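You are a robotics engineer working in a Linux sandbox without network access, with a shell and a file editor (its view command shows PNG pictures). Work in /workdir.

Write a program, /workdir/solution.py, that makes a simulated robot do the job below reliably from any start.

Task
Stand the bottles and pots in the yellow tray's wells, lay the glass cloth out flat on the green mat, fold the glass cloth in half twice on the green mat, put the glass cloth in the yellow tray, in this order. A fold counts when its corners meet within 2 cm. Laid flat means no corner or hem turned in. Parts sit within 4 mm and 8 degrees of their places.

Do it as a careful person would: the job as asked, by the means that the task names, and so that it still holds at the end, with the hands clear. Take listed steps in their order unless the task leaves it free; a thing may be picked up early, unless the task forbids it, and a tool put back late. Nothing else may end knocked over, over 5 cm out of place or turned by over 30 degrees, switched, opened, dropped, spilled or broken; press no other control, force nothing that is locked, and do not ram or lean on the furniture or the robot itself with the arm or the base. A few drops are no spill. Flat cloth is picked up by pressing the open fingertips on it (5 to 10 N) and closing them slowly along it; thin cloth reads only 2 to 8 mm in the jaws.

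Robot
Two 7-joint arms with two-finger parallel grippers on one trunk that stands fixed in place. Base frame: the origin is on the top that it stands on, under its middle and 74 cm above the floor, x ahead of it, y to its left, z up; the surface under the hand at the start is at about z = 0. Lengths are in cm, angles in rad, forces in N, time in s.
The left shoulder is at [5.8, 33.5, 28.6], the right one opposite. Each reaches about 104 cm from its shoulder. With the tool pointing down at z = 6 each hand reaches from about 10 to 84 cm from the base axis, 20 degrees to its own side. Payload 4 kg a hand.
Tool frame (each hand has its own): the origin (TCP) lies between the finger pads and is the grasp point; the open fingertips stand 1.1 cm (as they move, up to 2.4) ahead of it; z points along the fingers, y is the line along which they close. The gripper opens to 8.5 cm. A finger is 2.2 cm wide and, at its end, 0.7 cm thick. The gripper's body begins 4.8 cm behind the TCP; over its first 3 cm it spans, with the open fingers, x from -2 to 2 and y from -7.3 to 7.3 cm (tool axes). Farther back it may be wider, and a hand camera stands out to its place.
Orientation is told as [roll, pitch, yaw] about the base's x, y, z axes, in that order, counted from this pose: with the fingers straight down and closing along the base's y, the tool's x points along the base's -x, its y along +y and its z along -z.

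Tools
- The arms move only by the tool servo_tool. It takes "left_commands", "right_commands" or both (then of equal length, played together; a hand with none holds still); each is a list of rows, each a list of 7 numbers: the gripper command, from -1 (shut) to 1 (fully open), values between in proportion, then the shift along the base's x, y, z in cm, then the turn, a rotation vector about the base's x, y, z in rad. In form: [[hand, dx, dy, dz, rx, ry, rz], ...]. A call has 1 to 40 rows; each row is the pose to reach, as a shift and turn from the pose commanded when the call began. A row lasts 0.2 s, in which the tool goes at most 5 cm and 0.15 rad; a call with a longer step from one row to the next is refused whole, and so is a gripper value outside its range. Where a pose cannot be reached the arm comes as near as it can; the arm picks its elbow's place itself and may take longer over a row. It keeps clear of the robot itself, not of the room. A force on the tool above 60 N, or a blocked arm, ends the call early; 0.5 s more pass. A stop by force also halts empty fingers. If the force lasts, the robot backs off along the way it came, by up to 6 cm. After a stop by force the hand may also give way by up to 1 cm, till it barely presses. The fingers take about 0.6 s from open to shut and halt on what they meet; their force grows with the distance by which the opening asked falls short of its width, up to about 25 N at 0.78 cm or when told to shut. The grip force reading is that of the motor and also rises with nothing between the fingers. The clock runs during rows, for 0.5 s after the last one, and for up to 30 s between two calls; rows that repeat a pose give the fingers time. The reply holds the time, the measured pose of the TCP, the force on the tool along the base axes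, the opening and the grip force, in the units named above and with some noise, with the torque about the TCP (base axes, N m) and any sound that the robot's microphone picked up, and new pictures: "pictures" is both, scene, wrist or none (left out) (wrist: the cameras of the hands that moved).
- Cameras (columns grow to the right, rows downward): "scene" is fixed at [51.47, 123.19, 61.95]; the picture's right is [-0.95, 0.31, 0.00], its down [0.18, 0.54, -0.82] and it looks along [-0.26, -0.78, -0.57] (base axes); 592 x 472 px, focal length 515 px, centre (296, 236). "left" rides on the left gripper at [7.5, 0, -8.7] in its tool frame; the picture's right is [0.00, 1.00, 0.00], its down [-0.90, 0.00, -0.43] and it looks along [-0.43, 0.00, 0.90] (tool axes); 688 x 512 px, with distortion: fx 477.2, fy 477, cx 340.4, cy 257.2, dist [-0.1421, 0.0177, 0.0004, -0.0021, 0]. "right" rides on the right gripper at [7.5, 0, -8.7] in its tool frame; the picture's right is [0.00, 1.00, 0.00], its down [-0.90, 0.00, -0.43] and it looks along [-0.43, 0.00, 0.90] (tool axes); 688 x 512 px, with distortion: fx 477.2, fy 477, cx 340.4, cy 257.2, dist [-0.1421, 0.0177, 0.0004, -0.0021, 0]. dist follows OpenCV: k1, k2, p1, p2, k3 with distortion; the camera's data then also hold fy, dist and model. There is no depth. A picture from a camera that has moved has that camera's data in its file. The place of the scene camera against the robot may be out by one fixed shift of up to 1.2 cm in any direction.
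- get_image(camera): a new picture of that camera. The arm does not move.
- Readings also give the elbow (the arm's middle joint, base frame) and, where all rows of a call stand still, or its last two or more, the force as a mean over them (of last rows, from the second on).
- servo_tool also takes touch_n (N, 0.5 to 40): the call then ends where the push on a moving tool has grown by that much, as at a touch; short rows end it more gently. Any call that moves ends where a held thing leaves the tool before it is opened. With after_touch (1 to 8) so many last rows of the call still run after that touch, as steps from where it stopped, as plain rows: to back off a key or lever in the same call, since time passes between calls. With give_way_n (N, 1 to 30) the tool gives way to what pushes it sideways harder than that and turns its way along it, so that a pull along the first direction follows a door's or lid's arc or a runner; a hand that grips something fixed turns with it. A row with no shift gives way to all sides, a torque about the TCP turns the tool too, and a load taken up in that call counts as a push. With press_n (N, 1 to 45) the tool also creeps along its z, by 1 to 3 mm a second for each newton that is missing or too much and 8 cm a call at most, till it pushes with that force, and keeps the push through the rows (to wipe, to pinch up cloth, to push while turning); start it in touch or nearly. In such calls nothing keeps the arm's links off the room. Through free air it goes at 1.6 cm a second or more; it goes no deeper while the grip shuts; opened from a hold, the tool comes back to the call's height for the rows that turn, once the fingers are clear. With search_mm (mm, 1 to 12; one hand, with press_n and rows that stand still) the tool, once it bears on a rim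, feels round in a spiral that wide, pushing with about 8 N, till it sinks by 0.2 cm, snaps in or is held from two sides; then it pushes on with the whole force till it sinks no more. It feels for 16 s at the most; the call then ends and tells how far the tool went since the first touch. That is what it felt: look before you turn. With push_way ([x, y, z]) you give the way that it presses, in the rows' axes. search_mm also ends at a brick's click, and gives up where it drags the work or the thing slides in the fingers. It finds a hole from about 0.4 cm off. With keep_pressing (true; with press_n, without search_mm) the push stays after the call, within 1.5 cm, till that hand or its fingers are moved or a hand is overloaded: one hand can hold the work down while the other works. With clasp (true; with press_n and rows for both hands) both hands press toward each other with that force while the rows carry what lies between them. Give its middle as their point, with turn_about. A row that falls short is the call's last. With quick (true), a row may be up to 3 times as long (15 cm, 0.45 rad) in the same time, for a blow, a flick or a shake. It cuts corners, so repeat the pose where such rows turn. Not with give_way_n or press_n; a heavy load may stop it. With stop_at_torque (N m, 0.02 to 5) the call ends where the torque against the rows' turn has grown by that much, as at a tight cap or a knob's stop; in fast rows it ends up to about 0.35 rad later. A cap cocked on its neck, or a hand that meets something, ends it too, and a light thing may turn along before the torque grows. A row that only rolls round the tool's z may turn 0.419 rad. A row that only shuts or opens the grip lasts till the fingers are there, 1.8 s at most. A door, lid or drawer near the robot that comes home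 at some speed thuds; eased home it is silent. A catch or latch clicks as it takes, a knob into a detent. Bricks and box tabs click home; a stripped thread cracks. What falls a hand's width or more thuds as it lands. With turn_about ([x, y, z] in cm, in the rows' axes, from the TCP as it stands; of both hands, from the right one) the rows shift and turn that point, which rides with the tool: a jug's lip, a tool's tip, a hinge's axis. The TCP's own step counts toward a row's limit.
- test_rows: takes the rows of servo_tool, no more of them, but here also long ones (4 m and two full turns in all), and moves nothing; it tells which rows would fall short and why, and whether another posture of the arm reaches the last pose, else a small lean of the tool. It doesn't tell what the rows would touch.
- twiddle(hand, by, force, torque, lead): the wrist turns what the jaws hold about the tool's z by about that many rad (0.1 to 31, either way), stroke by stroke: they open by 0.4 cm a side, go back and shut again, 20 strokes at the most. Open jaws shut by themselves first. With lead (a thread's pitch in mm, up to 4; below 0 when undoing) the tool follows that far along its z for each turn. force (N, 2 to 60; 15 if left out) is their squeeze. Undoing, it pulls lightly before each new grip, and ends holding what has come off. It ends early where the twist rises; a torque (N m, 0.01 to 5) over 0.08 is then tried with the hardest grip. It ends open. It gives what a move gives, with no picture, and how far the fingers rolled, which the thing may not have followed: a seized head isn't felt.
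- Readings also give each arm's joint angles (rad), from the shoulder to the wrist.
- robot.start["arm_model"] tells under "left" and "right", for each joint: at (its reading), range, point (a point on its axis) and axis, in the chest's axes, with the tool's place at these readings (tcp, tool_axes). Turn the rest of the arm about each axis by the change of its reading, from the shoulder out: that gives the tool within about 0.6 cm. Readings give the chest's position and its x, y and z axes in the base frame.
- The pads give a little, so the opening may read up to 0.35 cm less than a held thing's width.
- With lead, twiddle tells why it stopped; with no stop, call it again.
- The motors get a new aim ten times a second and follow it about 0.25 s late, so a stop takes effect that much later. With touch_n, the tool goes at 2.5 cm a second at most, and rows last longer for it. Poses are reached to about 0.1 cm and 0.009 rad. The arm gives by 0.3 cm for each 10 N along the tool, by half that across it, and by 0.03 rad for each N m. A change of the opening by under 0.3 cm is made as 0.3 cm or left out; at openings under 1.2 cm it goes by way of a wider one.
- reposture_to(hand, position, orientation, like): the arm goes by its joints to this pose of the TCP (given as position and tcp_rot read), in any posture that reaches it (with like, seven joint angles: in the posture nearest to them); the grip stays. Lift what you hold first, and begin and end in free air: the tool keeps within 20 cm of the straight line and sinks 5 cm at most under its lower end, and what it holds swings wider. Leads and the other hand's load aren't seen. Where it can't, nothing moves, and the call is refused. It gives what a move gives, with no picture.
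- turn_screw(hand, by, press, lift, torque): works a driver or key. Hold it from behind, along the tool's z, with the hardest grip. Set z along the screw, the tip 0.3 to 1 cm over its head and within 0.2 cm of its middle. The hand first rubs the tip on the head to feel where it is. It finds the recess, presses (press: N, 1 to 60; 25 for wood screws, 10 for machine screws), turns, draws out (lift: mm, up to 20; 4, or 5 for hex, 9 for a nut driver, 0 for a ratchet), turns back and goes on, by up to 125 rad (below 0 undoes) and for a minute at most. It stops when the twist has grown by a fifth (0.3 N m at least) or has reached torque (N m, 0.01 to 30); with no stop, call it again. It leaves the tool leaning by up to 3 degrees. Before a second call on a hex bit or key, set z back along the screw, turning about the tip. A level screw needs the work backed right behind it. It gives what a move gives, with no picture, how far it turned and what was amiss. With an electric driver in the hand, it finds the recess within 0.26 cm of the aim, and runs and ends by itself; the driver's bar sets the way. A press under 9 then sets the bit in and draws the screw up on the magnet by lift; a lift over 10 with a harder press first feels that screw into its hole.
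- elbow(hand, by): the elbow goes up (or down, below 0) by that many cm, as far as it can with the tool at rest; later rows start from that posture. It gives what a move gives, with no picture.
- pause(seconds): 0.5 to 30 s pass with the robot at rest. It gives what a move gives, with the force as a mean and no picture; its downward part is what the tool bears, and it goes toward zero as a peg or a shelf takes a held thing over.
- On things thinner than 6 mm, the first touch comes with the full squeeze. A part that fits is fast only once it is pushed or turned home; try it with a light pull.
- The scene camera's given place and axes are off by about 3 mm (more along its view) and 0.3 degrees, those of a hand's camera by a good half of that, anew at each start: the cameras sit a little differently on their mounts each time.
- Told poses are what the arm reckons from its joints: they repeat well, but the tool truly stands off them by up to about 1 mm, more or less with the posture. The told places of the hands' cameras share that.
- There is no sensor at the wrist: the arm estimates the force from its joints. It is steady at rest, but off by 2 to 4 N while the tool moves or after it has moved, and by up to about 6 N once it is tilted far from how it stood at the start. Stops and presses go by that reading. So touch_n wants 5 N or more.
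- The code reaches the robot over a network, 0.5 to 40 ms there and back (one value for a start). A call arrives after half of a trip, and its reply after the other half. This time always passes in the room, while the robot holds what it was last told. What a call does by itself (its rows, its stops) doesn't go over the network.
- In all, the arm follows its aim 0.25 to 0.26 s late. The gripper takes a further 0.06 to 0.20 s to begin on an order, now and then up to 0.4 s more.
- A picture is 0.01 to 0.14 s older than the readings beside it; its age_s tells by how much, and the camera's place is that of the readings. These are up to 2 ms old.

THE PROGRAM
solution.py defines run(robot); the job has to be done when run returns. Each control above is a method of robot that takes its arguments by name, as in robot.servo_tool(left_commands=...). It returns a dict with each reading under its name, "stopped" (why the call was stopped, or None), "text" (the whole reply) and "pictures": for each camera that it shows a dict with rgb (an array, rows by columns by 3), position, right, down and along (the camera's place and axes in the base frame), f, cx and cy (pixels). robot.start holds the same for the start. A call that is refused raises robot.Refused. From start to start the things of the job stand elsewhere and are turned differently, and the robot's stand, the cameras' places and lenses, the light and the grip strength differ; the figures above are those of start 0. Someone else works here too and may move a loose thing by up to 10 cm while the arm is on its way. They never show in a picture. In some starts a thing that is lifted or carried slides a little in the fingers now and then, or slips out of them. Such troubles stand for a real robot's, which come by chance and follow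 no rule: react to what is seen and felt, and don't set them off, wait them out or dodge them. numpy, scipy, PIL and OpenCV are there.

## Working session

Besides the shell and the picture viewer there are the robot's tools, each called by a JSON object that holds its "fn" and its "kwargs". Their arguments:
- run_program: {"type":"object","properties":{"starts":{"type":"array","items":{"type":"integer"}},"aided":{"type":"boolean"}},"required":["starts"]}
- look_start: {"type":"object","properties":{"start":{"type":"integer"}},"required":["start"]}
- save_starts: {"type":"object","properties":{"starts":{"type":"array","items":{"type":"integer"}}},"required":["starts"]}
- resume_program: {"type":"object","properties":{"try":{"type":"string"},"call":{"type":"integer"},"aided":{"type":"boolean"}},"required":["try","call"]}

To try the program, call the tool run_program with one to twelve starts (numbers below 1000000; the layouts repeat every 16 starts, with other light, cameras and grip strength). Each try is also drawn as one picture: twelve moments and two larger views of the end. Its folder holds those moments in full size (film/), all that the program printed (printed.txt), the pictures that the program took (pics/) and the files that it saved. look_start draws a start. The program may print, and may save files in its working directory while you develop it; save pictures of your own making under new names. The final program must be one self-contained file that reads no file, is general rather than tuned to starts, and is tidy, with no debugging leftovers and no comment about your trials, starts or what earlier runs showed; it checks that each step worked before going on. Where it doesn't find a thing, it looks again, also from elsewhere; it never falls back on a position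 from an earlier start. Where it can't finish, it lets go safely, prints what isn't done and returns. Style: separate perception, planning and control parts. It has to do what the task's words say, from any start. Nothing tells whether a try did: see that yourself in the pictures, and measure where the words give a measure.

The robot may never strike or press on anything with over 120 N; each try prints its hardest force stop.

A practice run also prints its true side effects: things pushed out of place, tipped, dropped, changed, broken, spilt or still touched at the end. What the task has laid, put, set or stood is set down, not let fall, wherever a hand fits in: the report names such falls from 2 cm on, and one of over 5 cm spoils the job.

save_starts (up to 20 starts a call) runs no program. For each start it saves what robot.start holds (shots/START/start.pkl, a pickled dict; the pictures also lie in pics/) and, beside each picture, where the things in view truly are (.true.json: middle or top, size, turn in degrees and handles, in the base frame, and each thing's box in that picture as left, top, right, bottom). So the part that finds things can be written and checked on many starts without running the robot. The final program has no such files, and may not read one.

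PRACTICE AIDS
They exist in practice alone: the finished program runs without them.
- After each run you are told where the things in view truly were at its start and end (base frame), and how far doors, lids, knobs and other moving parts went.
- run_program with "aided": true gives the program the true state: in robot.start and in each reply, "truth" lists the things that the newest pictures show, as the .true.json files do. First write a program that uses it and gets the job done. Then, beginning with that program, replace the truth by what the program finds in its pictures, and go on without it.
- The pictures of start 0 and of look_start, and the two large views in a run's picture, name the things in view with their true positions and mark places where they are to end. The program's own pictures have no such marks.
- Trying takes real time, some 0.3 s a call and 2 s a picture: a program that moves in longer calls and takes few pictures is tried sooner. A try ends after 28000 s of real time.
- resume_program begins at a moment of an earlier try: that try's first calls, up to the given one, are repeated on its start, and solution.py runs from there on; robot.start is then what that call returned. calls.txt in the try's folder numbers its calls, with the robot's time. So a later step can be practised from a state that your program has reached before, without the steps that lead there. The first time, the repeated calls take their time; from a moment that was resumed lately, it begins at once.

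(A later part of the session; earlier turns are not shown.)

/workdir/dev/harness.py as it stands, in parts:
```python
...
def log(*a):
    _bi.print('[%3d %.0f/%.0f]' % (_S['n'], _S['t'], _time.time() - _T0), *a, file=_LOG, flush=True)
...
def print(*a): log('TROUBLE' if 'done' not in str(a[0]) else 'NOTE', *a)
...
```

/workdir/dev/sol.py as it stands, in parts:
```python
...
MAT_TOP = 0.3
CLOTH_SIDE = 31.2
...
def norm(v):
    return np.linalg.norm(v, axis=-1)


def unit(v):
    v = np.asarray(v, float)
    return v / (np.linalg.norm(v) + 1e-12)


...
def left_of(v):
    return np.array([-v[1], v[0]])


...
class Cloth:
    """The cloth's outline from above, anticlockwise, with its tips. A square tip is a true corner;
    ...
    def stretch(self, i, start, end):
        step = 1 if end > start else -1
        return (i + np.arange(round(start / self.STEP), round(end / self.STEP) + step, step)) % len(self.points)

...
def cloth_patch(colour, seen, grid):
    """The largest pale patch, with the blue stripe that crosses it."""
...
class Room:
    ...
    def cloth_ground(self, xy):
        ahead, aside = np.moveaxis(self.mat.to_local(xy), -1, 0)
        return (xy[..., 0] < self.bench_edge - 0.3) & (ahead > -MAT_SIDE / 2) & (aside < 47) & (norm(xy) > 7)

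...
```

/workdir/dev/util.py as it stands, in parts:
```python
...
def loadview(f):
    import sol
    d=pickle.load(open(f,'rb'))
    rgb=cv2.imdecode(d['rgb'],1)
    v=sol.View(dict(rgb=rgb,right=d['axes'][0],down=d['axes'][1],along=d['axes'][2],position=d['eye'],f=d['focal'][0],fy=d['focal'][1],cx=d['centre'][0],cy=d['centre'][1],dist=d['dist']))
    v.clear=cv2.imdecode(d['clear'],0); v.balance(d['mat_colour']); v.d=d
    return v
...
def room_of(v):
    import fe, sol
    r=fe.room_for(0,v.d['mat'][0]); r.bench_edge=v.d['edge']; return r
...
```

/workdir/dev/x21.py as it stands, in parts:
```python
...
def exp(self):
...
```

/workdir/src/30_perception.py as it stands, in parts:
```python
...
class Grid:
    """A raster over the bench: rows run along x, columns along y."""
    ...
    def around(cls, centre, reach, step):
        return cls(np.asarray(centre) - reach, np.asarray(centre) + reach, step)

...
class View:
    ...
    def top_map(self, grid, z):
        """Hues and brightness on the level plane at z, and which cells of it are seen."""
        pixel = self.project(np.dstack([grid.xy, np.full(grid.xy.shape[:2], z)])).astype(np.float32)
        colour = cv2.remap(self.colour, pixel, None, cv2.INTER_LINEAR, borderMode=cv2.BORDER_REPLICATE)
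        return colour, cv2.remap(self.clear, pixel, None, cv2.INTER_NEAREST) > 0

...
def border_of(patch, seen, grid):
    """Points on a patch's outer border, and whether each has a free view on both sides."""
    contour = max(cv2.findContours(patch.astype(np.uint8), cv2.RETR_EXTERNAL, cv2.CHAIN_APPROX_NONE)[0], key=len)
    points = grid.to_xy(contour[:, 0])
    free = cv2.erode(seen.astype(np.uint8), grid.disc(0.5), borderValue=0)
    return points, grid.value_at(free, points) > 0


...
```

```bash
cd /workdir; cat dev/util.py dev/fe.py dev/tab.py dev/ba.py dev/ed.py dev/build.sh dev/e12.py; ls runs | tr '\n' ' '; nproc; free -g; df -h /workdir | tail -1
```

```text
import json, glob, os, pickle
import numpy as np
from PIL import Image
def loadpic(f):
    d=json.load(open(f[:-4]+'.json')); d['rgb']=np.array(Image.open(f).convert('RGB')); return d
def save(a,f='/tmp/m.png'):
    Image.fromarray(a).save(f)
def tile(ims,cols):
    h=max(i.shape[0] for i in ims); w=max(i.shape[1] for i in ims)
    rows=(len(ims)+cols-1)//cols
    M=np.zeros((h*rows,w*cols,3),np.uint8)
    for k,i in enumerate(ims):
        if i.ndim==2: i=np.dstack([i]*3)
        M[(k//cols)*h:(k//cols)*h+i.shape[0],(k%cols)*w:(k%cols)*w+i.shape[1]]=i
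    return M
import cv2
def loadview(f):
    import sol
    d=pickle.load(open(f,'rb'))
    rgb=cv2.imdecode(d['rgb'],1)
    v=sol.View(dict(rgb=rgb,right=d['axes'][0],down=d['axes'][1],along=d['axes'][2],position=d['eye'],f=d['focal'][0],fy=d['focal'][1],cx=d['centre'][0],cy=d['centre'][1],dist=d['dist']))
    v.clear=cv2.imdecode(d['clear'],0); v.balance(d['mat_colour']); v.d=d
    return v
def rgbmap(v,grid,z):
    px=v.project(np.dstack([grid.xy,np.full(grid.xy.shape[:2],z)])).astype(np.float32)
    a=cv2.remap(v.rgb,px,None,cv2.INTER_LINEAR); m=cv2.remap(v.clear,px,None,cv2.INTER_NEAREST)
    a[m==0]=a[m==0]//2+np.array([40,0,40],np.uint8)
    return a
def masked(v):
    a=v.rgb.copy(); cs=cv2.findContours(1-v.clear,cv2.RETR_LIST,cv2.CHAIN_APPROX_NONE)[0]; cv2.drawContours(a,cs,-1,(255,0,255),1); return a
def room_of(v):
    import fe, sol
    r=fe.room_for(0,v.d['mat'][0]); r.bench_edge=v.d['edge']; return r
def draw_cloth(v,c,low=(5,-20),high=(52,68),step=0.2,z=0.4,text='',truth=True):
    import sol
    g=sol.Grid(low,high,step); im=np.ascontiguousarray(rgbmap(v,g,z))
    P=lambda xy:tuple(int(round(a)) for a in g.to_pixel(xy))
    if c is not None:
        for p,s in zip(c.points[::2],c.sure[::2]): cv2.circle(im,P(p),0,(255,0,255) if s else (0,0,0),-1)
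        for t in c.tips: cv2.circle(im,P(t.xy),5,(255,0,0) if t.square else (0,0,255),2 if t.square else 1)
        text+=' A%.0f'%c.area
    t=v.d['truth'].get('glass cloth') if truth else None
    if t:
        for i,q in enumerate(t['own_corners']):
            xy=v.lift(np.array(q[:2]),q[2],z); cv2.drawMarker(im,P(xy),(0,110,255),cv2.MARKER_CROSS,8,1); cv2.putText(im,'%d'%i,(P(xy)[0]+4,P(xy)[1]-3),0,0.4,(0,60,255),1)
        text+=' %s'%t.get('lies_open')
    cv2.putText(im,text,(3,13),0,0.45,(255,255,0),1)
    return im
from sol import *
import pickle, time
np.set_printoptions(precision=2, suppress=True, linewidth=200)
def room_for(s=0, mat=(23.5,43)):
    st=pickle.load(open('../shots/%d/start.pkl'%s,'rb'))
    arms={h:Arm(st,h) for h in HANDS}
    r=Room(arms); r.mat=Frame(np.array(mat,float),0); r.bench_edge=mat[0]+24; r.tray=Frame(np.array(mat)+[5,34.5],0)
    return r
"""tab.py pattern...: each lay with the true corners nearest to its pinches"""
import sys,glob,re,ast,numpy as np
rows=[]
def nums(s): return [float(x) for x in re.findall(r'-?\d+\.?\d*(?:e-?\d+)?',s)]
for pat in sys.argv[1:]:
  for run in sorted(glob.glob('/workdir/runs/'+pat)):
    prev=None; act=None
    for l in open(run+'/log.txt'):
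        b=l.split('] ',1)[-1].strip()
        if b.startswith('look_at_cloth') and '->' in b:
            m=re.search(r"'v(\d+)', (\d+), (\d+)",b); t=re.search(r"\((\d[\d.]*), (\[\[.*\]\])\)",b)
            if not t: continue
            cur=dict(v=int(m.group(1)),A=int(m.group(2)),c=int(m.group(3)),C=np.array(ast.literal_eval(t.group(2))))
            if prev and act and 'pinch' in act and not act.get('bad'): rows.append((run.split('/')[-1],prev,act,cur))
            prev,act=cur,None
        elif b.startswith('PICKUP') and b.split()[2]=='True':
            act=dict(name=b.split()[1],xy=np.array([nums(x) for x in re.findall(r'array\(\[([^\]]*)\]',b)]),goal=nums(b.split('F(')[1])[:3])
        elif b.startswith('PINCH') and act: act['pinch']=nums(b)
        elif b.startswith('TROUBLE') and act: act['bad']=1
        elif 'held thing' in b and act: act['slip']=1
if __name__=='__main__':
  for name in ('tip','ends','part_of_a_hem','hem'):
    out=[]
    for run,p,a,c in rows:
        if a['name']!=name: continue
        d=np.linalg.norm(a['xy'][:,None]-p['C'][None,:,:2],axis=-1); k=d.argmin(1)
        rel='' if len(k)==1 else ['same','adj','diag','adj'][(k[0]-k[1])%4]
        out.append((rel,d.min(1).max(),'%s/%s:v%d %s %s p%s %d>%d%s'%(run[:3],run.split('start')[1],p['v'],rel,'/'.join('%.0f'%x for x in d.min(1)),'/'.join('%.0f'%(x*10) for x in a['pinch']),p['A'],c['A'],'S' if a.get('slip') else '')))
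    print(name,len(out)); print(' | '.join(o[2] for o in sorted(out)))
"""ba.py cols run:v ... : before/after of lays, from above, with pinches"""
from util import *
from fe import *
import sys
args=sys.argv[2:]; sys.argv=['',*{a.split(':')[0] for a in args}]
from tab import rows
ims=[]
for a in args:
    run,k=a.split(':')
    for r,p,act,c in rows:
        if r==run and (k=='*' or k==act['name'] or k==str(p['v'])):
            for s in (p,c):
                v=loadview('../runs/%s/v%03d.pkl'%(run,s['v'])); room=room_of(v); m=np.array(v.d['truth']['glass cloth']['centre'][:2]); cl=find_cloth(v,room.cloth_ground,m)
                m=(cl.points.min(0)+cl.points.max(0))/2
                im=draw_cloth(v,cl,m-21,m+21,0.2,text='%s v%d'%(run.split('start')[1],s['v']))[:208,:208].copy()
                if s is p:
                    for xy in act['xy']: cv2.circle(im,tuple(int(x) for x in ((xy-m+21)/0.2)[::-1]),7,(0,160,0),2)
                    cv2.putText(im,act['name']+' '+'/'.join('%.2f'%x for x in act['pinch']),(3,203),0,0.45,(255,255,0),1)
                ims.append(im)
save(tile(ims,8))
def sub(f,a,b):
    s=open(f).read(); assert s.count(a)>=1,(f,a); open(f,'w').write(s.replace(a,b,1))
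def cut(f,a,b,new):
    s=open(f).read(); i=s.index(a); j=s.index(b,i) if b else len(s); open(f,'w').write(s[:i]+new+s[j:])
HD,GE,PE,CP,PL,P,CT,JC,J,H,X=['/workdir/'+f for f in ('src/10_head.py','src/20_geometry.py','src/30_perception.py','src/35_cloth_perception.py','src/40_planning.py','src/50_cloth_planning.py','src/60_control.py','src/70_job_containers.py','src/80_job_cloth.py','dev/harness.py','dev/xlib.py')]
#!/bin/bash
cd /workdir
if [ -z "$1" ]; then cat src/*.py > solution.py; else cat src/*.py dev/harness.py dev/xlib.py dev/$1.py > solution.py; fi
cat src/*.py > dev/sol.py
python3 -m py_compile solution.py && python3 dev/fake.py | grep -v '\[\]$' | grep -v "\['STEP', 'yaw'\]" | cut -c1-200; date
from e7 import *
for mat in MATS:
    r=mk(mat); print(mat)
    for dy,yaw in ((-4,0.03),(0,-0.1)):
        sh=rect((r.bench_edge-12.5,max(37,mat[1]+dy)),yaw,(15.8,31.7)).as_rectangle(r.bench_edge); t=time.time(); p=plan_slide(r,sh,edge_place(r,sh))
        print('  slide',p and {h:(q.grip.closing,q.hold,len(q.poses)) for h,q in p.items()},'%.1fs'%(time.time()-t))
    out=[]
    for dy,yaw in product((-2,0,2),(-0.06,0.06)):
        sh=rect((r.bench_edge+2.7-15.85,0.4*mat[1]+17.8+dy),yaw,(31.7,15.8)).as_rectangle(1000); t=time.time(); p=plan_second_fold(r,sh)
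        out.append('%s %.1fs'%(p and ['%.2f'%np.arcsin(-q.carry[0][1][2,2]) for q in p.values()],time.time()-t))
    print('  f2',out)
    sh=rect((r.bench_edge-20.2,mat[1]-8),0.1,(16,16)).as_rectangle(r.bench_edge); t=time.time(); p=plan_slide(r,sh,edge_place(r,sh))
    print('  slide',p and {h:(q.grip.closing,q.hold,len(q.poses)) for h,q in p.items()},'%.1fs'%(time.time()-t))
    out=[]
    for dy,yaw,ty in product((-3,3),(-0.06,0.06),(-0.1,0.1)):
        r.tray.yaw=ty
        sh=rect((r.bench_edge+2.7-8,mat[1]-8+dy),yaw,(16,16)).as_rectangle(1000); t=time.time(); p=plan_stow(r,sh)
        out.append('%s %.1fs'%(p and ['%.2f'%np.arcsin(-q.carry[-1][1][2,2]) for q in p.values()],time.time()-t))
    print('  stow',out)
002_start0 003_start0 003_start2 003_start3 003_start4 004_start0 004_start2 004_start3 005_start2 006_start15 007_start0 007_start10 007_start15 007_start4 008_start0 008_start1 008_start13 008_start2 008_start4 008_start7 009_start0 009_start1 009_start2 009_start4 009_start7 010_start0 011_start1 012_start4 013_start0 014_start0 014_start1 014_start3 014_start4 014_start5 014_start6 014_start8 014_start9 015_start5 016_start5 017_start5 018_start5 019_start5 020_start5 021_start5 022_start5 023_start5 024_start5 025_start0 025_start1 025_start10 025_start15 025_start2 025_start4 025_start6 025_start8 026_start0 026_start1 026_start10 026_start2 026_start8 027_start0 027_start1 027_start10 027_start15 027_start2 027_start4 027_start6 027_start8 028_start5 029_start6 030_start1 031_start1 032_start6 033_start6 034_start6 035_start6 036_start6 037_start6 038_start6 039_start0 039_start1 039_start10 039_start11 039_start2 039_start3 039_start4 039_start5 039_start6 039_start7 039_start8 039_start9 040_start2 041_start2 042_start2 043_start2 044_start2 045_start2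 046_start2 047_start2 048_start2 049_start2 050_start2 051_start2 052_start0 052_start11 052_start3 052_start4 052_start5 052_start6 053_start1 053_start12 053_start2 053_start3 053_start4 053_start6 053_start7 053_start9 2
               total        used        free      shared  buff/cache   available
Mem:               3           0           3           0           0           3
Swap:              0           0           0
/dev/vda        252G  5.1G   77G   7% /
```

```bash
cd /workdir/dev; cat > mkset.py <<'E'
"""mkset.py pattern...: cache of all cloth overviews (border, free, truth)"""
from util import *
from fe import *
import sys,re,ast,sol
out=pickle.load(open('set.pkl','rb')) if os.path.exists('set.pkl') else {}
for pat in sys.argv[1:]:
  for run in sorted(glob.glob('/workdir/runs/'+pat)):
    if not os.path.exists(run+'/log.txt'): continue
    for l in open(run+'/log.txt'):
        b=l.split('] ',1)[-1].strip()
        if b.startswith('look_at_cloth') and '->' in b:
            m=re.search(r"'v(\d+)', (\d+), (\d+)",b); t=re.search(r"\((\d[\d.]*), (\[\[.*\]\])\)",b)
            key=(run.split('/')[-1],int(m.group(1)))
            if not t or key in out or not os.path.exists('%s/v%03d.pkl'%(run,key[1])): continue
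            try: v=loadview('%s/v%03d.pkl'%(run,key[1])); room=room_of(v)
            except Exception as e: continue
            C=np.array(ast.literal_eval(t.group(2))); c=np.array(v.d['truth']['glass cloth']['centre'][:2])
            grid=Grid.around(c,45,0.1); colour,seen=v.top_map(grid,MAT_TOP+0.1); seen&=room.cloth_ground(grid.xy)
            patch=cloth_patch(colour,seen,grid)
            if patch.sum()<6000: continue
            out[key]=dict(border=border_of(patch,seen,grid),C=C,mat=v.d['mat'],edge=v.d['edge'],eye=v.eye)
print(len(out)); pickle.dump(out,open('set.pkl','wb'))
E
./build.sh; time python3 mkset.py '025*' '026*' '027*' '039*' '052*' '053*'; cat e7.py; grep -n "def border_of" -A22 ../src/30_perception.py
```

```text
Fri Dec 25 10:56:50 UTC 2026
357
from fe import *
MATS=[(23.5,43),(23.5,38),(23.5,33),(18.5,38)]
def mk(mat):
    r=room_for(0,mat)
    r.board_votes[[i for i, p in enumerate(BOARD_PLACES) if abs(p.origin[0] + 26.1) < .3 and p.origin[1] == 2 and p.yaw == 0][0]] = 1
    for k in CONTAINERS: r.standing[k]=r.well_foot(k)
    return r
def rect(centre,yaw,size=(31.2,31.2)):
    c=Frame(np.array(centre,float),yaw).to_base(np.array(size)/2*[(-1,-1),(1,-1),(1,1),(-1,1)])
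    b=np.vstack([np.linspace(c[i],c[(i+1)%4],200,endpoint=False) for i in range(4)])
    return Cloth(b,np.ones(len(b),bool))
def show(name,plan,t):
    if not plan: print('  ',name,'NONE %.1fs'%(time.time()-t)); return
    print('  ',name,plan[1].origin,'%.2f'%plan[1].yaw,{h[0]:'%s c%.2f lean%.2f end%s'%(p.grip.xy,heading(p.grip.closing),p.hold.lean,p.poses[-1][1][:2,2]) for h,p in plan[0].items()},'%.1fs'%(time.time()-t))
if __name__=='__main__':
  for mat in MATS:
    r=mk(mat); print(mat)
    r.cloth=c=rect((30,mat[1]-35),0.3); t=time.time(); p=plan_spreading(r,hem_pickups(c)); show('hem',p,t)
    r.cloth=c=rect(p[1].to_base((15.6,0)),0.05); t=time.time(); p2=plan_spreading(r,hem_pickups(c)); show('again',p2,t)
    t=time.time(); p=plan_first_fold(r,c.as_rectangle(r.bench_edge)); show('f1',p,t)
    if not p: continue
    r.cloth=c=rect(p[1].to_base((6.6,0)),0.03,(15.8,31.4)); t=time.time(); p=plan_second_fold(r,c.as_rectangle(r.bench_edge),-direction(p[1].yaw)); show('f2',p,t)
    if not p: continue
    r.cloth=c=rect(p[1].to_base((6,0)),0.03,(15.8,15.9)); t=time.time(); p=plan_stow(r,c.as_rectangle(r.bench_edge),-direction(p[1].yaw)); show('stow',p,t)
132:def border_of(patch, seen, grid):
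133-    """Points on a patch's outer border, and whether each has a free view on both sides."""
134-    contour = max(cv2.findContours(patch.astype(np.uint8), cv2.RETR_EXTERNAL, cv2.CHAIN_APPROX_NONE)[0], key=len)
135-    points = grid.to_xy(contour[:, 0])
136-    free = cv2.erode(seen.astype(np.uint8), grid.disc(0.5), borderValue=0)
137-    return points, grid.value_at(free, points) > 0
138-
139-
140-def find_rectangle(member, seen, grid, size, levels=(lambda xy: xy,)):
141-    """The frame of a rectangle of known size that a partly hidden patch fills, or None. For a thing
142-    with height, the levels take the patch's border to its foot and to its top."""
143-    patch = largest_patch(cv2.morphologyEx((member & seen).astype(np.uint8), cv2.MORPH_OPEN, grid.disc(0.25)))
144-    if patch.sum() * grid.step ** 2 < 0.25 * size[0] * size[1]:
145-        return None
146-    points, free = border_of(patch, seen, grid)
147-    votes = cv2.resize(np.where(patch, 1.0, -1.0 * seen).astype(np.float32), None, fx=0.25, fy=0.25,
148-                       interpolation=cv2.INTER_AREA)
149-    window = Grid.around((0, 0), norm(size) / 2, 4 * grid.step)
150-    best = (-np.inf, None)
151-    for yaw in np.arange(-np.pi / 2, np.pi / 2, 0.05):
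152-        inside = box_distance(Frame(np.zeros(2), yaw).to_local(window.xy), size / 2) < 0
153-        _, score, _, where = cv2.minMaxLoc(cv2.filter2D(votes, -1, inside.astype(np.float32),
154-                                                        borderType=cv2.BORDER_CONSTANT))
real	2m5.262s
user	1m29.847s
sys	0m39.622s
```

```bash
cd /workdir/dev; cat > pairs.py <<'E'
from fe import *
S=pickle.load(open('set.pkl','rb'))
def cands(c):
    idx=[int(np.argmin(norm(c.points-t.xy))) for t in c.tips]
    out=[]
    for ti,(t,i) in enumerate(zip(c.tips,idx)):
        for k,s in enumerate((1,-1)):
            fl=c.stretch(i,0,s*1.3*CLOTH_SIDE); d=norm(c.points[fl]-t.xy)
            ends=[(int(np.flatnonzero(fl==j)[0]),u) for u,j in zip(c.tips,idx) if j in fl and 13<norm(u.xy-t.xy)<34.5 and s==1]
            if d.max()>29.5:
                n=int(np.argmax(d>29.5))
                if not any(norm(u.xy-c.points[fl[n]])<3 for u in c.tips) and c.sure[fl[n]]: ends.append((n,None))
            L=t.hems[k][1]
            if 15<L<28:
                n=int((L-2)/c.STEP)
                if not any(norm(u.xy-c.points[fl[n]])<3.5 for u in c.tips) and c.sure[fl[n]]: ends.append((n,None))
            for n,u in ends:
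                b=u.xy if u else c.points[fl[n]]; along=unit(b-t.xy); inward=s*left_of(along)
                off=(c.points[fl[:n+1]]-t.xy)@inward; alloff=(c.points-t.xy)@inward; al=(c.points-t.xy)@along; D=norm(b-t.xy)
                out.append(dict(a=t.xy,b=b,t=t,u=u,D=D,bulge=-off.min(),dent=off.max(),behind=-alloff.min(),depth=alloff.max(),beyond=max(-al.min(),al.max()-D),area=c.area,inward=inward,
                                rough=np.abs(off).mean(),L=L))
    return out
def err(p,C,eye):
    C=eye[:2]+(C[:,:2]-eye[:2])*((eye[2]-0.4)/(eye[2]-C[:,2]))[:,None]
    da,db=norm(C-p['a']),norm(C-p['b'])
    return min(((da[i]+db[(i+s)%4],da[i],db[(i+s)%4]) for i in range(4) for s in (1,-1)))
if __name__=='__main__':
    rows=[]
    for key,e in S.items():
        c=Cloth(*e['border'])
        for p in cands(c): p['key']=key; p['err']=err(p,e['C'],e['eye']); rows.append(p)
    pickle.dump(rows,open('rows.pkl','wb')); print(len(rows))
    import collections
    by=collections.defaultdict(list)
    for p in rows: by[p['key']].append(p)
    for lo,hi in ((0,350),(350,450),(450,550),(550,700),(700,850),(850,1100)):
        ks=[k for k in S if lo<Cloth(*S[k]['border']).area<=hi]
        best=[min([p['err'][0] for p in by[k]]+[99]) for k in ks]
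        print(lo,hi,len(ks),'best err pct',np.percentile(best,[10,25,50,75,90]),'ncand',np.mean([len(by[k]) for k in ks]))
E
python3 pairs.py
```

```text
2766
0 350 92 best err pct [ 0.84  1.5   3.43  6.97 10.77] ncand 9.184782608695652
350 450 61 best err pct [0.43 0.93 2.17 4.72 7.1 ] ncand 8.344262295081966
450 550 65 best err pct [0.37 0.79 1.54 4.37 5.16] ncand 8.446153846153846
550 700 43 best err pct [0.38 0.58 1.77 3.62 9.44] ncand 7.604651162790698
700 850 21 best err pct [0.37 0.47 0.57 1.19 1.75] ncand 6.476190476190476
850 1100 75 best err pct [0.27 0.41 0.52 0.78 1.26] ncand 5.333333333333333
```

```bash
cd /workdir/dev; cat > fit.py <<'E'
from fe import *
import collections
from scipy.optimize import minimize
rows=pickle.load(open('rows.pkl','rb'))
def feats(p):
    t,u=p['t'],p['u']; al=unit(p['b']-p['a'])
    def dirfit(t,al): return abs(np.arctan2(t.inward@p['inward'],t.inward@al)-0.6)
    return dict(short=max(0,29-p['D']),long=max(0,p['D']-32),sq=1*t.square+(u.square if u else 0),tip=1.*(u is not None),
      ang=max(0,t.angle-1.7)+(max(0,u.angle-1.7) if u else 0.75),
      bulge=p['bulge'],dent=p['dent'],behind=p['behind'],depth=min(p['depth'],25),beyond=p['beyond'],rough=p['rough'],
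      dirf=dirfit(t,al)+(dirfit(u,-al) if u else 0.5))
names=list(feats(rows[0])); F=np.array([list(feats(p).values()) for p in rows],float); E=np.array([p['err'][0] for p in rows])
by=collections.defaultdict(list)
for i,p in enumerate(rows): by[p['key']].append(i)
groups=[np.array(g) for k,g in by.items() if rows[g[0]]['area']<850]
def loss(w,F):
    s=F@w; L=0
    for g in groups:
        q=np.exp(s[g]-s[g].max()); q/=q.sum(); L+=q@np.log(3+E[g])
    return L/len(groups)+0.002*(w*F.std(0))@(w*F.std(0))
def report(w,F):
    s=F@w
    for lo,hi in ((0,350),(350,450),(450,550),(550,700),(700,850),(850,1100)):
        gs=[np.array(g) for g in by.values() if lo<rows[g[0]]['area']<=hi]
        print('  ',lo,len(gs),'top1',np.percentile([E[g][s[g].argmax()] for g in gs],[25,50,75,90]),'best',np.percentile([E[g].min() for g in gs],[25,50,75,90]))
if __name__=='__main__':
  for use in (names,['short','long','sq','tip','ang','bulge','dent','beyond'],['short','long','sq','ang','bulge','dent']):
    k=[names.index(n) for n in use]; r=minimize(loss,np.zeros(len(k)),args=(F[:,k],)); print(r.fun,{n:round(w,2) for n,w in zip(use,r.x)}); report(r.x,F[:,k])
E
python3 fit.py
```

```text
2.107529226259187 {'short': np.float64(-0.35), 'long': np.float64(-10.57), 'sq': np.float64(1.38), 'tip': np.float64(3.73), 'ang': np.float64(-2.6), 'bulge': np.float64(-0.16), 'dent': np.float64(-0.65), 'behind': np.float64(-0.17), 'depth': np.float64(0.06), 'beyond': np.float64(0.02), 'rough': np.float64(0.35), 'dirf': np.float64(-1.8)}
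   0 92 top1 [ 2.9   7.56 12.52 16.77] best [ 1.5   3.43  6.97 10.77]
   350 61 top1 [ 1.28  5.54 12.3  17.19] best [0.93 2.17 4.72 7.1 ]
   450 65 top1 [ 1.16  4.16  6.45 12.07] best [0.79 1.54 4.37 5.16]
   550 43 top1 [ 0.62  3.27 11.26 15.18] best [0.58 1.77 3.62 9.44]
   700 21 top1 [0.49 0.85 2.28 4.98] best [0.47 0.57 1.19 1.75]
   850 75 top1 [0.5  0.74 1.08 1.34] best [0.41 0.52 0.78 1.26]
2.1117683949840296 {'short': np.float64(-0.31), 'long': np.float64(-10.49), 'sq': np.float64(1.59), 'tip': np.float64(4.02), 'ang': np.float64(-2.87), 'bulge': np.float64(-0.25), 'dent': np.float64(-0.63), 'beyond': np.float64(0.0)}
   0 92 top1 [ 2.29  7.43 11.36 16.77] best [ 1.5   3.43  6.97 10.77]
   350 61 top1 [ 1.27  4.57 11.71 17.19] best [0.93 2.17 4.72 7.1 ]
   450 65 top1 [ 1.16  4.36  6.63 13.6 ] best [0.79 1.54 4.37 5.16]
   550 43 top1 [ 0.62  3.63 10.97 15.22] best [0.58 1.77 3.62 9.44]
   700 21 top1 [0.47 0.6  1.61 4.6 ] best [0.47 0.57 1.19 1.75]
   850 75 top1 [0.52 0.77 1.04 1.36] best [0.41 0.52 0.78 1.26]
2.1520125650870954 {'short': np.float64(-0.2), 'long': np.float64(-8.94), 'sq': np.float64(1.22), 'ang': np.float64(-5.8), 'bulge': np.float64(-0.24), 'dent': np.float64(0.29)}
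   0 92 top1 [ 3.48  7.73 13.07 21.61] best [ 1.5   3.43  6.97 10.77]
   350 61 top1 [ 1.27  6.   11.24 17.82] best [0.93 2.17 4.72 7.1 ]
   450 65 top1 [ 1.08  4.37 10.01 17.04] best [0.79 1.54 4.37 5.16]
   550 43 top1 [ 0.61  3.14  9.95 14.65] best [0.58 1.77 3.62 9.44]
   700 21 top1 [0.48 0.84 1.75 4.98] best [0.47 0.57 1.19 1.75]
   850 75 top1 [0.51 0.82 1.03 1.49] best [0.41 0.52 0.78 1.26]
```

```bash
cd /workdir/dev; cat > fit2.py <<'E'
from fit import *
use=['short','long','sq','tip','ang','bulge','dent']; k=[names.index(n) for n in use]
w=np.array([-0.3,-8,1.5,4,-3,-0.25,-0.6]); s=F[:,k]@w
D=np.array([p['D'] for p in rows]); tip=F[:,names.index('tip')]; A=np.array([p['area'] for p in rows])
for label,ok in (('all',D>0),('no part',(tip>0)|(D>29)),('no part, D>18',((tip>0)|(D>29))&(D>18)),('no part, D>22',((tip>0)|(D>29))&(D>22))):
    print(label); report(np.r_[w,-100],np.c_[F[:,k],~ok])
ok=((tip>0)|(D>29))&(D>18)&(A<850)
for lo,hi in ((-9,-4),(-4,-2),(-2,0),(0,1),(1,2),(2,3),(3,4),(4,5),(5,6),(6,8)):
    m=ok&(s>lo)&(s<=hi); print(lo,hi,m.sum(),np.percentile(E[m],[25,50,75,90]),'nontip',(m&(tip==0)).sum(),(m&(tip==0)).any() and np.percentile(E[m&(tip==0)],[25,50,75,90]))
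E
python3 fit2.py; python3 tab.py '025*' '026*' '027*' '039*' | cut -c1-3500
```

```text
all
   0 92 top1 [ 2.34  7.65 11.36 16.77] best [ 1.5   3.43  6.97 10.77]
   350 61 top1 [ 1.27  4.57 11.71 17.19] best [0.93 2.17 4.72 7.1 ]
   450 65 top1 [ 1.16  4.36  6.63 13.6 ] best [0.79 1.54 4.37 5.16]
   550 43 top1 [ 0.62  3.63 10.97 15.22] best [0.58 1.77 3.62 9.44]
   700 21 top1 [0.47 0.6  1.61 4.6 ] best [0.47 0.57 1.19 1.75]
   850 75 top1 [0.52 0.77 1.04 1.36] best [0.41 0.52 0.78 1.26]
no part
   0 92 top1 [ 2.34  7.65 11.36 16.77] best [ 1.5   3.43  6.97 10.77]
   350 61 top1 [ 1.27  4.57 11.71 17.19] best [0.93 2.17 4.72 7.1 ]
   450 65 top1 [ 1.16  4.36  6.63 13.6 ] best [0.79 1.54 4.37 5.16]
   550 43 top1 [ 0.62  3.63 10.97 15.22] best [0.58 1.77 3.62 9.44]
   700 21 top1 [0.47 0.6  1.61 4.6 ] best [0.47 0.57 1.19 1.75]
   850 75 top1 [0.52 0.77 1.04 1.36] best [0.41 0.52 0.78 1.26]
no part, D>18
   0 92 top1 [ 2.34  7.56 11.36 20.42] best [ 1.5   3.43  6.97 10.77]
   350 61 top1 [ 1.27  4.57 11.71 17.58] best [0.93 2.17 4.72 7.1 ]
   450 65 top1 [ 1.16  4.36  6.63 13.6 ] best [0.79 1.54 4.37 5.16]
   550 43 top1 [ 0.62  3.63  9.95 14.61] best [0.58 1.77 3.62 9.44]
   700 21 top1 [0.47 0.6  1.61 4.6 ] best [0.47 0.57 1.19 1.75]
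   850 75 top1 [0.52 0.77 1.04 1.36] best [0.41 0.52 0.78 1.26]
no part, D>22
   0 92 top1 [ 2.29  7.43 12.25 20.42] best [ 1.5   3.43  6.97 10.77]
   350 61 top1 [ 1.27  4.57 11.76 17.58] best [0.93 2.17 4.72 7.1 ]
   450 65 top1 [ 1.16  4.36  6.63 13.6 ] best [0.79 1.54 4.37 5.16]
   550 43 top1 [ 0.62  3.63 10.97 15.22] best [0.58 1.77 3.62 9.44]
   700 21 top1 [0.47 0.6  1.61 4.6 ] best [0.47 0.57 1.19 1.75]
   850 75 top1 [0.52 0.77 1.04 1.36] best [0.41 0.52 0.78 1.26]
-9 -4 349 [ 9.21 12.93 17.13 20.68] nontip 219 [10.02 14.1  18.08 21.72]
-4 -2 432 [ 7.4  11.05 16.14 20.63] nontip 273 [ 9.03 13.14 17.7  21.23]
-2 0 337 [ 4.74  7.83 13.43 18.98] nontip 67 [ 6.14  8.28 13.63 17.08]
0 1 150 [ 3.62  6.89 12.   16.35] nontip 0 False
1 2 153 [ 3.53  5.77  9.21 13.06] nontip 0 False
2 3 157 [ 1.79  5.07 13.23 22.28] nontip 0 False
3 4 61 [ 0.57  2.29  6.52 14.56] nontip 0 False
4 5 67 [ 1.04  5.37 14.09 16.25] nontip 0 False
5 6 12 [ 1.13  4.19  5.84 18.37] nontip 0 False
6 8 37 [ 0.48  0.73  1.23 14.03] nontip 0 False
tip 66
039/2:v29  1 p3 319>496 | 027/2:v25  1 p8 321>581 | 026/2:v25  1 p3 321>504 | 027/10:v51  1 p3 556>278 | 027/4:v31  1 p2 415>449 | 039/3:v26  1 p2 290>478 | 027/15:v24  1 p2 328>311 | 039/6:v36  1 p3 443>358 | 039/6:v43  2 p2 319>358 | 027/10:v57  2 p3 355>479 | 026/0:v24  2 p3 265>396 | 039/10:v52  2 p3 301>395 | 039/0:v28  2 p8 265>336 | 027/0:v27  2 p7 264>534 | 039/9:v54  2 p2 254>609 | 027/4:v24  3 p2 409>343 | 027/4:v39  3 p2 688>399 | 039/4:v25  3 p8 408>341 | 026/8:v24  3 p2 255>576 | 039/8:v64  3 p2 373>433 | 039/5:v41  3 p2 738>674 | 039/3:v37  3 p8 367>308 | 039/10:v50  3 p2 343>301 | 039/8:v27  3 p2 255>444 | 026/10:v41  3 p3 960>597 | 039/3:v44  3 p3 274>516 | 039/11:v53  3 p8 480>341 | 026/1:v47  3 p2 909>423 | 039/11:v25  3 p3 245>467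 | 039/5:v35  3 p2 604>652 | 039/0:v44  3 p2 616>365 | 039/2:v59  3 p2 481>451 | 026/8:v43  3 p2 876>469 | 026/10:v27  3 p2 235>710 | 027/6:v26  3 p2 343>397 | 027/10:v27  3 p2 235>565 | 039/10:v24  3 p3 236>556 | 039/9:v24  3 p6 222>431 | 027/6:v37  3 p3 411>406 | 039/8:v32  3 p5 316>430 | 026/10:v49  3 p2 838>368 | 039/6:v24  3 p1 330>264S | 039/4:v33  3 p2 364>498 | 039/0:v49  3 p2 463>362 | 039/9:v56  3 p2 609>421 | 026/8:v35  3 p2 555>582 | 039/7:v65  3 p2 321>489 | 039/5:v49  3 p2 676>672 | 039/11:v39  3 p2 549>376 | 039/5:v24  3 p2 279>704 | 039/6:v31  3 p3 317>409 | 026/1:v31  3 p3 249>515 | 039/0:v57  3 p5 344>328 | 039/1:v35  4 p2 249>517 | 039/6:v26  4 p3 264>331 | 027/8:v24  4 p2 255>395 | 027/1:v27  4 p2 249>482 | 027/4:v47  4 p2 422>420 | 039/2:v54  6 p3 311>391 | 027/10:v46  7 p3 518>439 | 039/8:v58  9 p2 266>373 | 039/1:v69  11 p3 384>318 | 039/9:v52  11 p2 239>254 | 039/6:v41  12 p11 370>319 | 027/6:v52  13 p2 263>525 | 039/1:v62  13 p4 263>359
ends 67
026/2:v27 adj 3/2 p2/2 504>768 | 027/10:v48 adj 3/2 p3/5 439>556 | 026/1:v55 adj 3/4 p2/2 408>863 | 027/1:v41 adj 4/4 p3/4 495>951 | 026/2:v33 adj 3/4 p2/2 756>789 | 026/1:v44 adj 4/4 p2/2 331>909 | 027/2:v27 adj 3/5 p2/6 581>676 | 039/8:v29 adj 5/6 p3/3 444>316 | 027/6:v39 adj 3/6 p2/2 406>641 | 039/10:v47 adj 2/7 p2/4 477>343 | 039/6:v48 adj 5/7 p4/2 254>473 | 039/7:v62 adj 3/7 p2/5 336>321 | 039/3:v39 adj 3/7 p3/4 308>276 | 027/8:v26 adj 4/7 p3/4 395>468 | 039/6:v28 adj 3/7 p2/4 331>317 | 027/8:v32 adj 4/8 p2/2 514>868 | 027/4:v44 adj 3/8 p6/3 415>422 | 039/0:v46 adj 8/5 p3/2 365>463 | 039/9:v32 adj 3/8 p2/10 394>832 | 039/8:v34 adj 3/9 p4/3 430>772 | 039/7:v30 adj 4/10 p2/2 562>775 | 039/2:v51 adj 10/8 p5/7 324>311 | 039/1:v71 diag 3/2 p2/4 318>378 | 039/3:v34 diag 3/3 p4/4 317>367 | 039/0:v30 diag 4/3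 p2/5 336>417 | 039/7:v27 diag 2/4 p4/5 261>562 | 027/10:v42 diag 4/4 p2/3 702>518 | 026/8:v45 diag 3/5 p2/4 469>511 | 039/11:v44 diag 4/5 p6/4 525>524 | 039/1:v37 diag 4/5 p3/7 517>558 | 039/10:v26 diag 3/6 p2/3 556>429 | 027/4:v28 diag 4/6 p2/2 342>415 | 027/10:v53 diag 2/6 p3/7 278>353 | 039/4:v27 diag 2/6 p5/1 341>390 | 039/6:v33 diag 3/6 p2/4 409>443 | 039/11:v61 diag 3/6 p2/3 412>446 | 039/10:v41 diag 3/6 p2/3 554>478 | 039/6:v51 diag 3/6 p12/2 473>484 | 026/1:v52 diag 3/7 p2/3 404>408 | 039/10:v44 diag 3/7 p3/3 478>477 | 039/11:v36 diag 3/7 p3/3 582>549 | 039/10:v29 diag 3/7 p3/3 429>505 | 039/11:v50 diag 2/7 p2/4 478>480 | 039/11:v33 diag 3/7 p3/2 722>582 | 039/11:v58 diag 3/7 p3/4 300>412 | 027/4:v52 diag 3/7 p4/6 473>473 | 026/8:v26 diag 3/7 p2/2 576>637 | 039/0:v59 diag 6/7 p5/7 328>343 | 039/11:v55 diag 2/7 p2/8 341>300 | 039/5:v38 diag 3/8 p3/2 652>738 | 039/11:v41 diag 4/8 p2/2 376>525 | 039/0:v51 diag 7/8 p5/5 362>406S | 027/4:v49 diag 4/8 p2/3 420>473 | 039/9:v58 diag 3/8 p7/11 421>359 | 026/0:v29 diag 3/8 p2/5 384>605 | 039/9:v61 diag 3/8 p3/5 359>352 | 039/4:v30 diag 3/8 p2/5 390>364 | 039/11:v47 diag 3/8 p2/3 524>478 | 027/0:v29 diag 8/7 p5/3 534>662 | 039/2:v61 diag 0/8 p2/2 451>424 | 027/10:v29 diag 3/8 p3/3 565>627 | 027/4:v33 diag 2/8 p6/7 449>490 | 039/0:v54 diag 8/7 p3/3 406>344 | 026/1:v49 diag 3/8 p2/3 423>404 | 039/5:v51 diag 3/8 p3/2 672>655 | 039/6:v45 diag 10/8 p12/3 358>254 | 039/1:v66 diag 3/12 p3/4 359>384
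part_of_a_hem 1
039/2:v31 adj 3/8 p2/6 496>675
hem 68
027/10:v38 adj 2/3 p3/4 593>702 | 027/0:v41 adj 3/3 p4/3 962>951 | 039/7:v45 adj 3/3 p2/2 961>988 | 027/0:v44 adj 3/3 p2/2 951>982 | 027/2:v30 adj 3/3 p8/2 676>932 | 026/10:v29 adj 3/3 p2/3 710>957 | 039/8:v43 adj 3/2 p2/2 968>912 | 026/10:v35 adj 3/3 p3/2 950>917 | 027/10:v35 adj 3/3 p2/3 815>593S | 039/7:v36 adj 3/3 p2/2 953>982 | 039/5:v57 adj 3/3 p3/4 917>850S | 026/10:v32 adj 3/3 p2/2 957>950 | 039/5:v54 adj 3/1 p2/4 655>917 | 027/0:v32 adj 3/1 p2/3 662>953 | 027/0:v37 adj 3/1 p2/3 967>962 | 026/1:v33 adj 3/3 p2/3 515>971 | 039/7:v33 adj 3/3 p2/3 775>953 | 039/8:v40 adj 3/2 p2/2 920>968 | 027/2:v40 adj 3/3 p2/2 986>983 | 026/8:v29 adj 3/3 p2/3 637>951 | 026/10:v38 adj 3/3 p3/2 917>960 | 039/2:v34 adj 3/3 p2/2 675>986 | 039/3:v55 adj 3/3 p2/3 964>980 | 039/7:v67 adj 3/3 p2/2 489>921 | 027/2:v47 adj 3/3 p3/2 989>968 | 039/10:v35 adj 3/3 p2/3 507>529 | 039/3:v49 adj 3/3 p2/2 929>917 | 039/7:v42 adj 3/3 p2/2 963>961 | 027/2:v33 adj 3/3 p2/2 932>972 | 039/3:v52 adj 3/3 p2/2 917>964 | 039/0:v41 adj 3/3 p2/10 634>616 | 039/0:v36 adj 3/3 p5/7 557>632 | 027/10:v32 adj 3/3 p3/3 627>815 | 026/8:v37 adj 2/3 p3/2 582>951 | 039/5:v32 adj 3/3 p2/3 774>604 | 039/9:v29 adj 3/3 p2/2 765>394 | 026/8:v32 adj 3/3 p2/2 951>555S | 026/10:v43 adj 4/3 p3/3 597>831 | 039/1:v43 adj 3/4 p2/2 897>954 | 026/2:v36 adj 3/4 p2/2 789>951 | 039/8:v37 adj 3/4 p2/2 772>920 | 039/1:v46 adj 4/3 p2/2 954>981 | 027/6:v42 adj 3/4 p2/2 641>974 | 027/4:v36 adj 3/4 p2/2 490>688 | 026/10:v46 adj 3/4 p2/3 831>838 | 027/15:v46 adj 4/4 p2/2 688>939 | 027/8:v38 adj 4/4 p2/2 927>962 | 026/2:v39 adj 3/4 p2/2 951>980 | 027/1:v38 adj 3/4 p2/2 958>495S | 027/15:v54 adj 4/4 p2/2 960>981 | 039/8:v46 adj 2/4 p3/2 912>978 | 027/8:v35 adj 3/4 p2/4 868>927 | 027/15:v49 adj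 4/4 p2/2 939>959 | 027/1:v29 adj 4/4 p4/2 482>794 | 027/1:v35 adj 4/3 p2/2 784>958S | 027/1:v47 adj 5/4 p2/2 943>983 | 039/3:v31 adj 3/5 p2/2 477>317S | 039/9:v35 adj 3/5 p2/5 832>994 | 039/1:v40 adj 3/5 p2/2 558>897 | 027/15:v32 adj 6/5 p2/3 687>700 | 039/3:v46 adj 1/6 p3/2 516>929 | 027/15:v29 adj 4/6 p3/3 644>687 | 039/9:v26 adj 7/3 p3/6 431>765 | 027/15:v26 adj 8/4 p2/3 311>644 | 039/11:v27 adj 11/3 p3/3 467>721 | 039/10:v38 diag 5/2 p3/12 529>554 | 039/0:v33 diag 5/3 p5/5 417>557 | 039/2:v56 diag 4/7 p4/4 391>481
```

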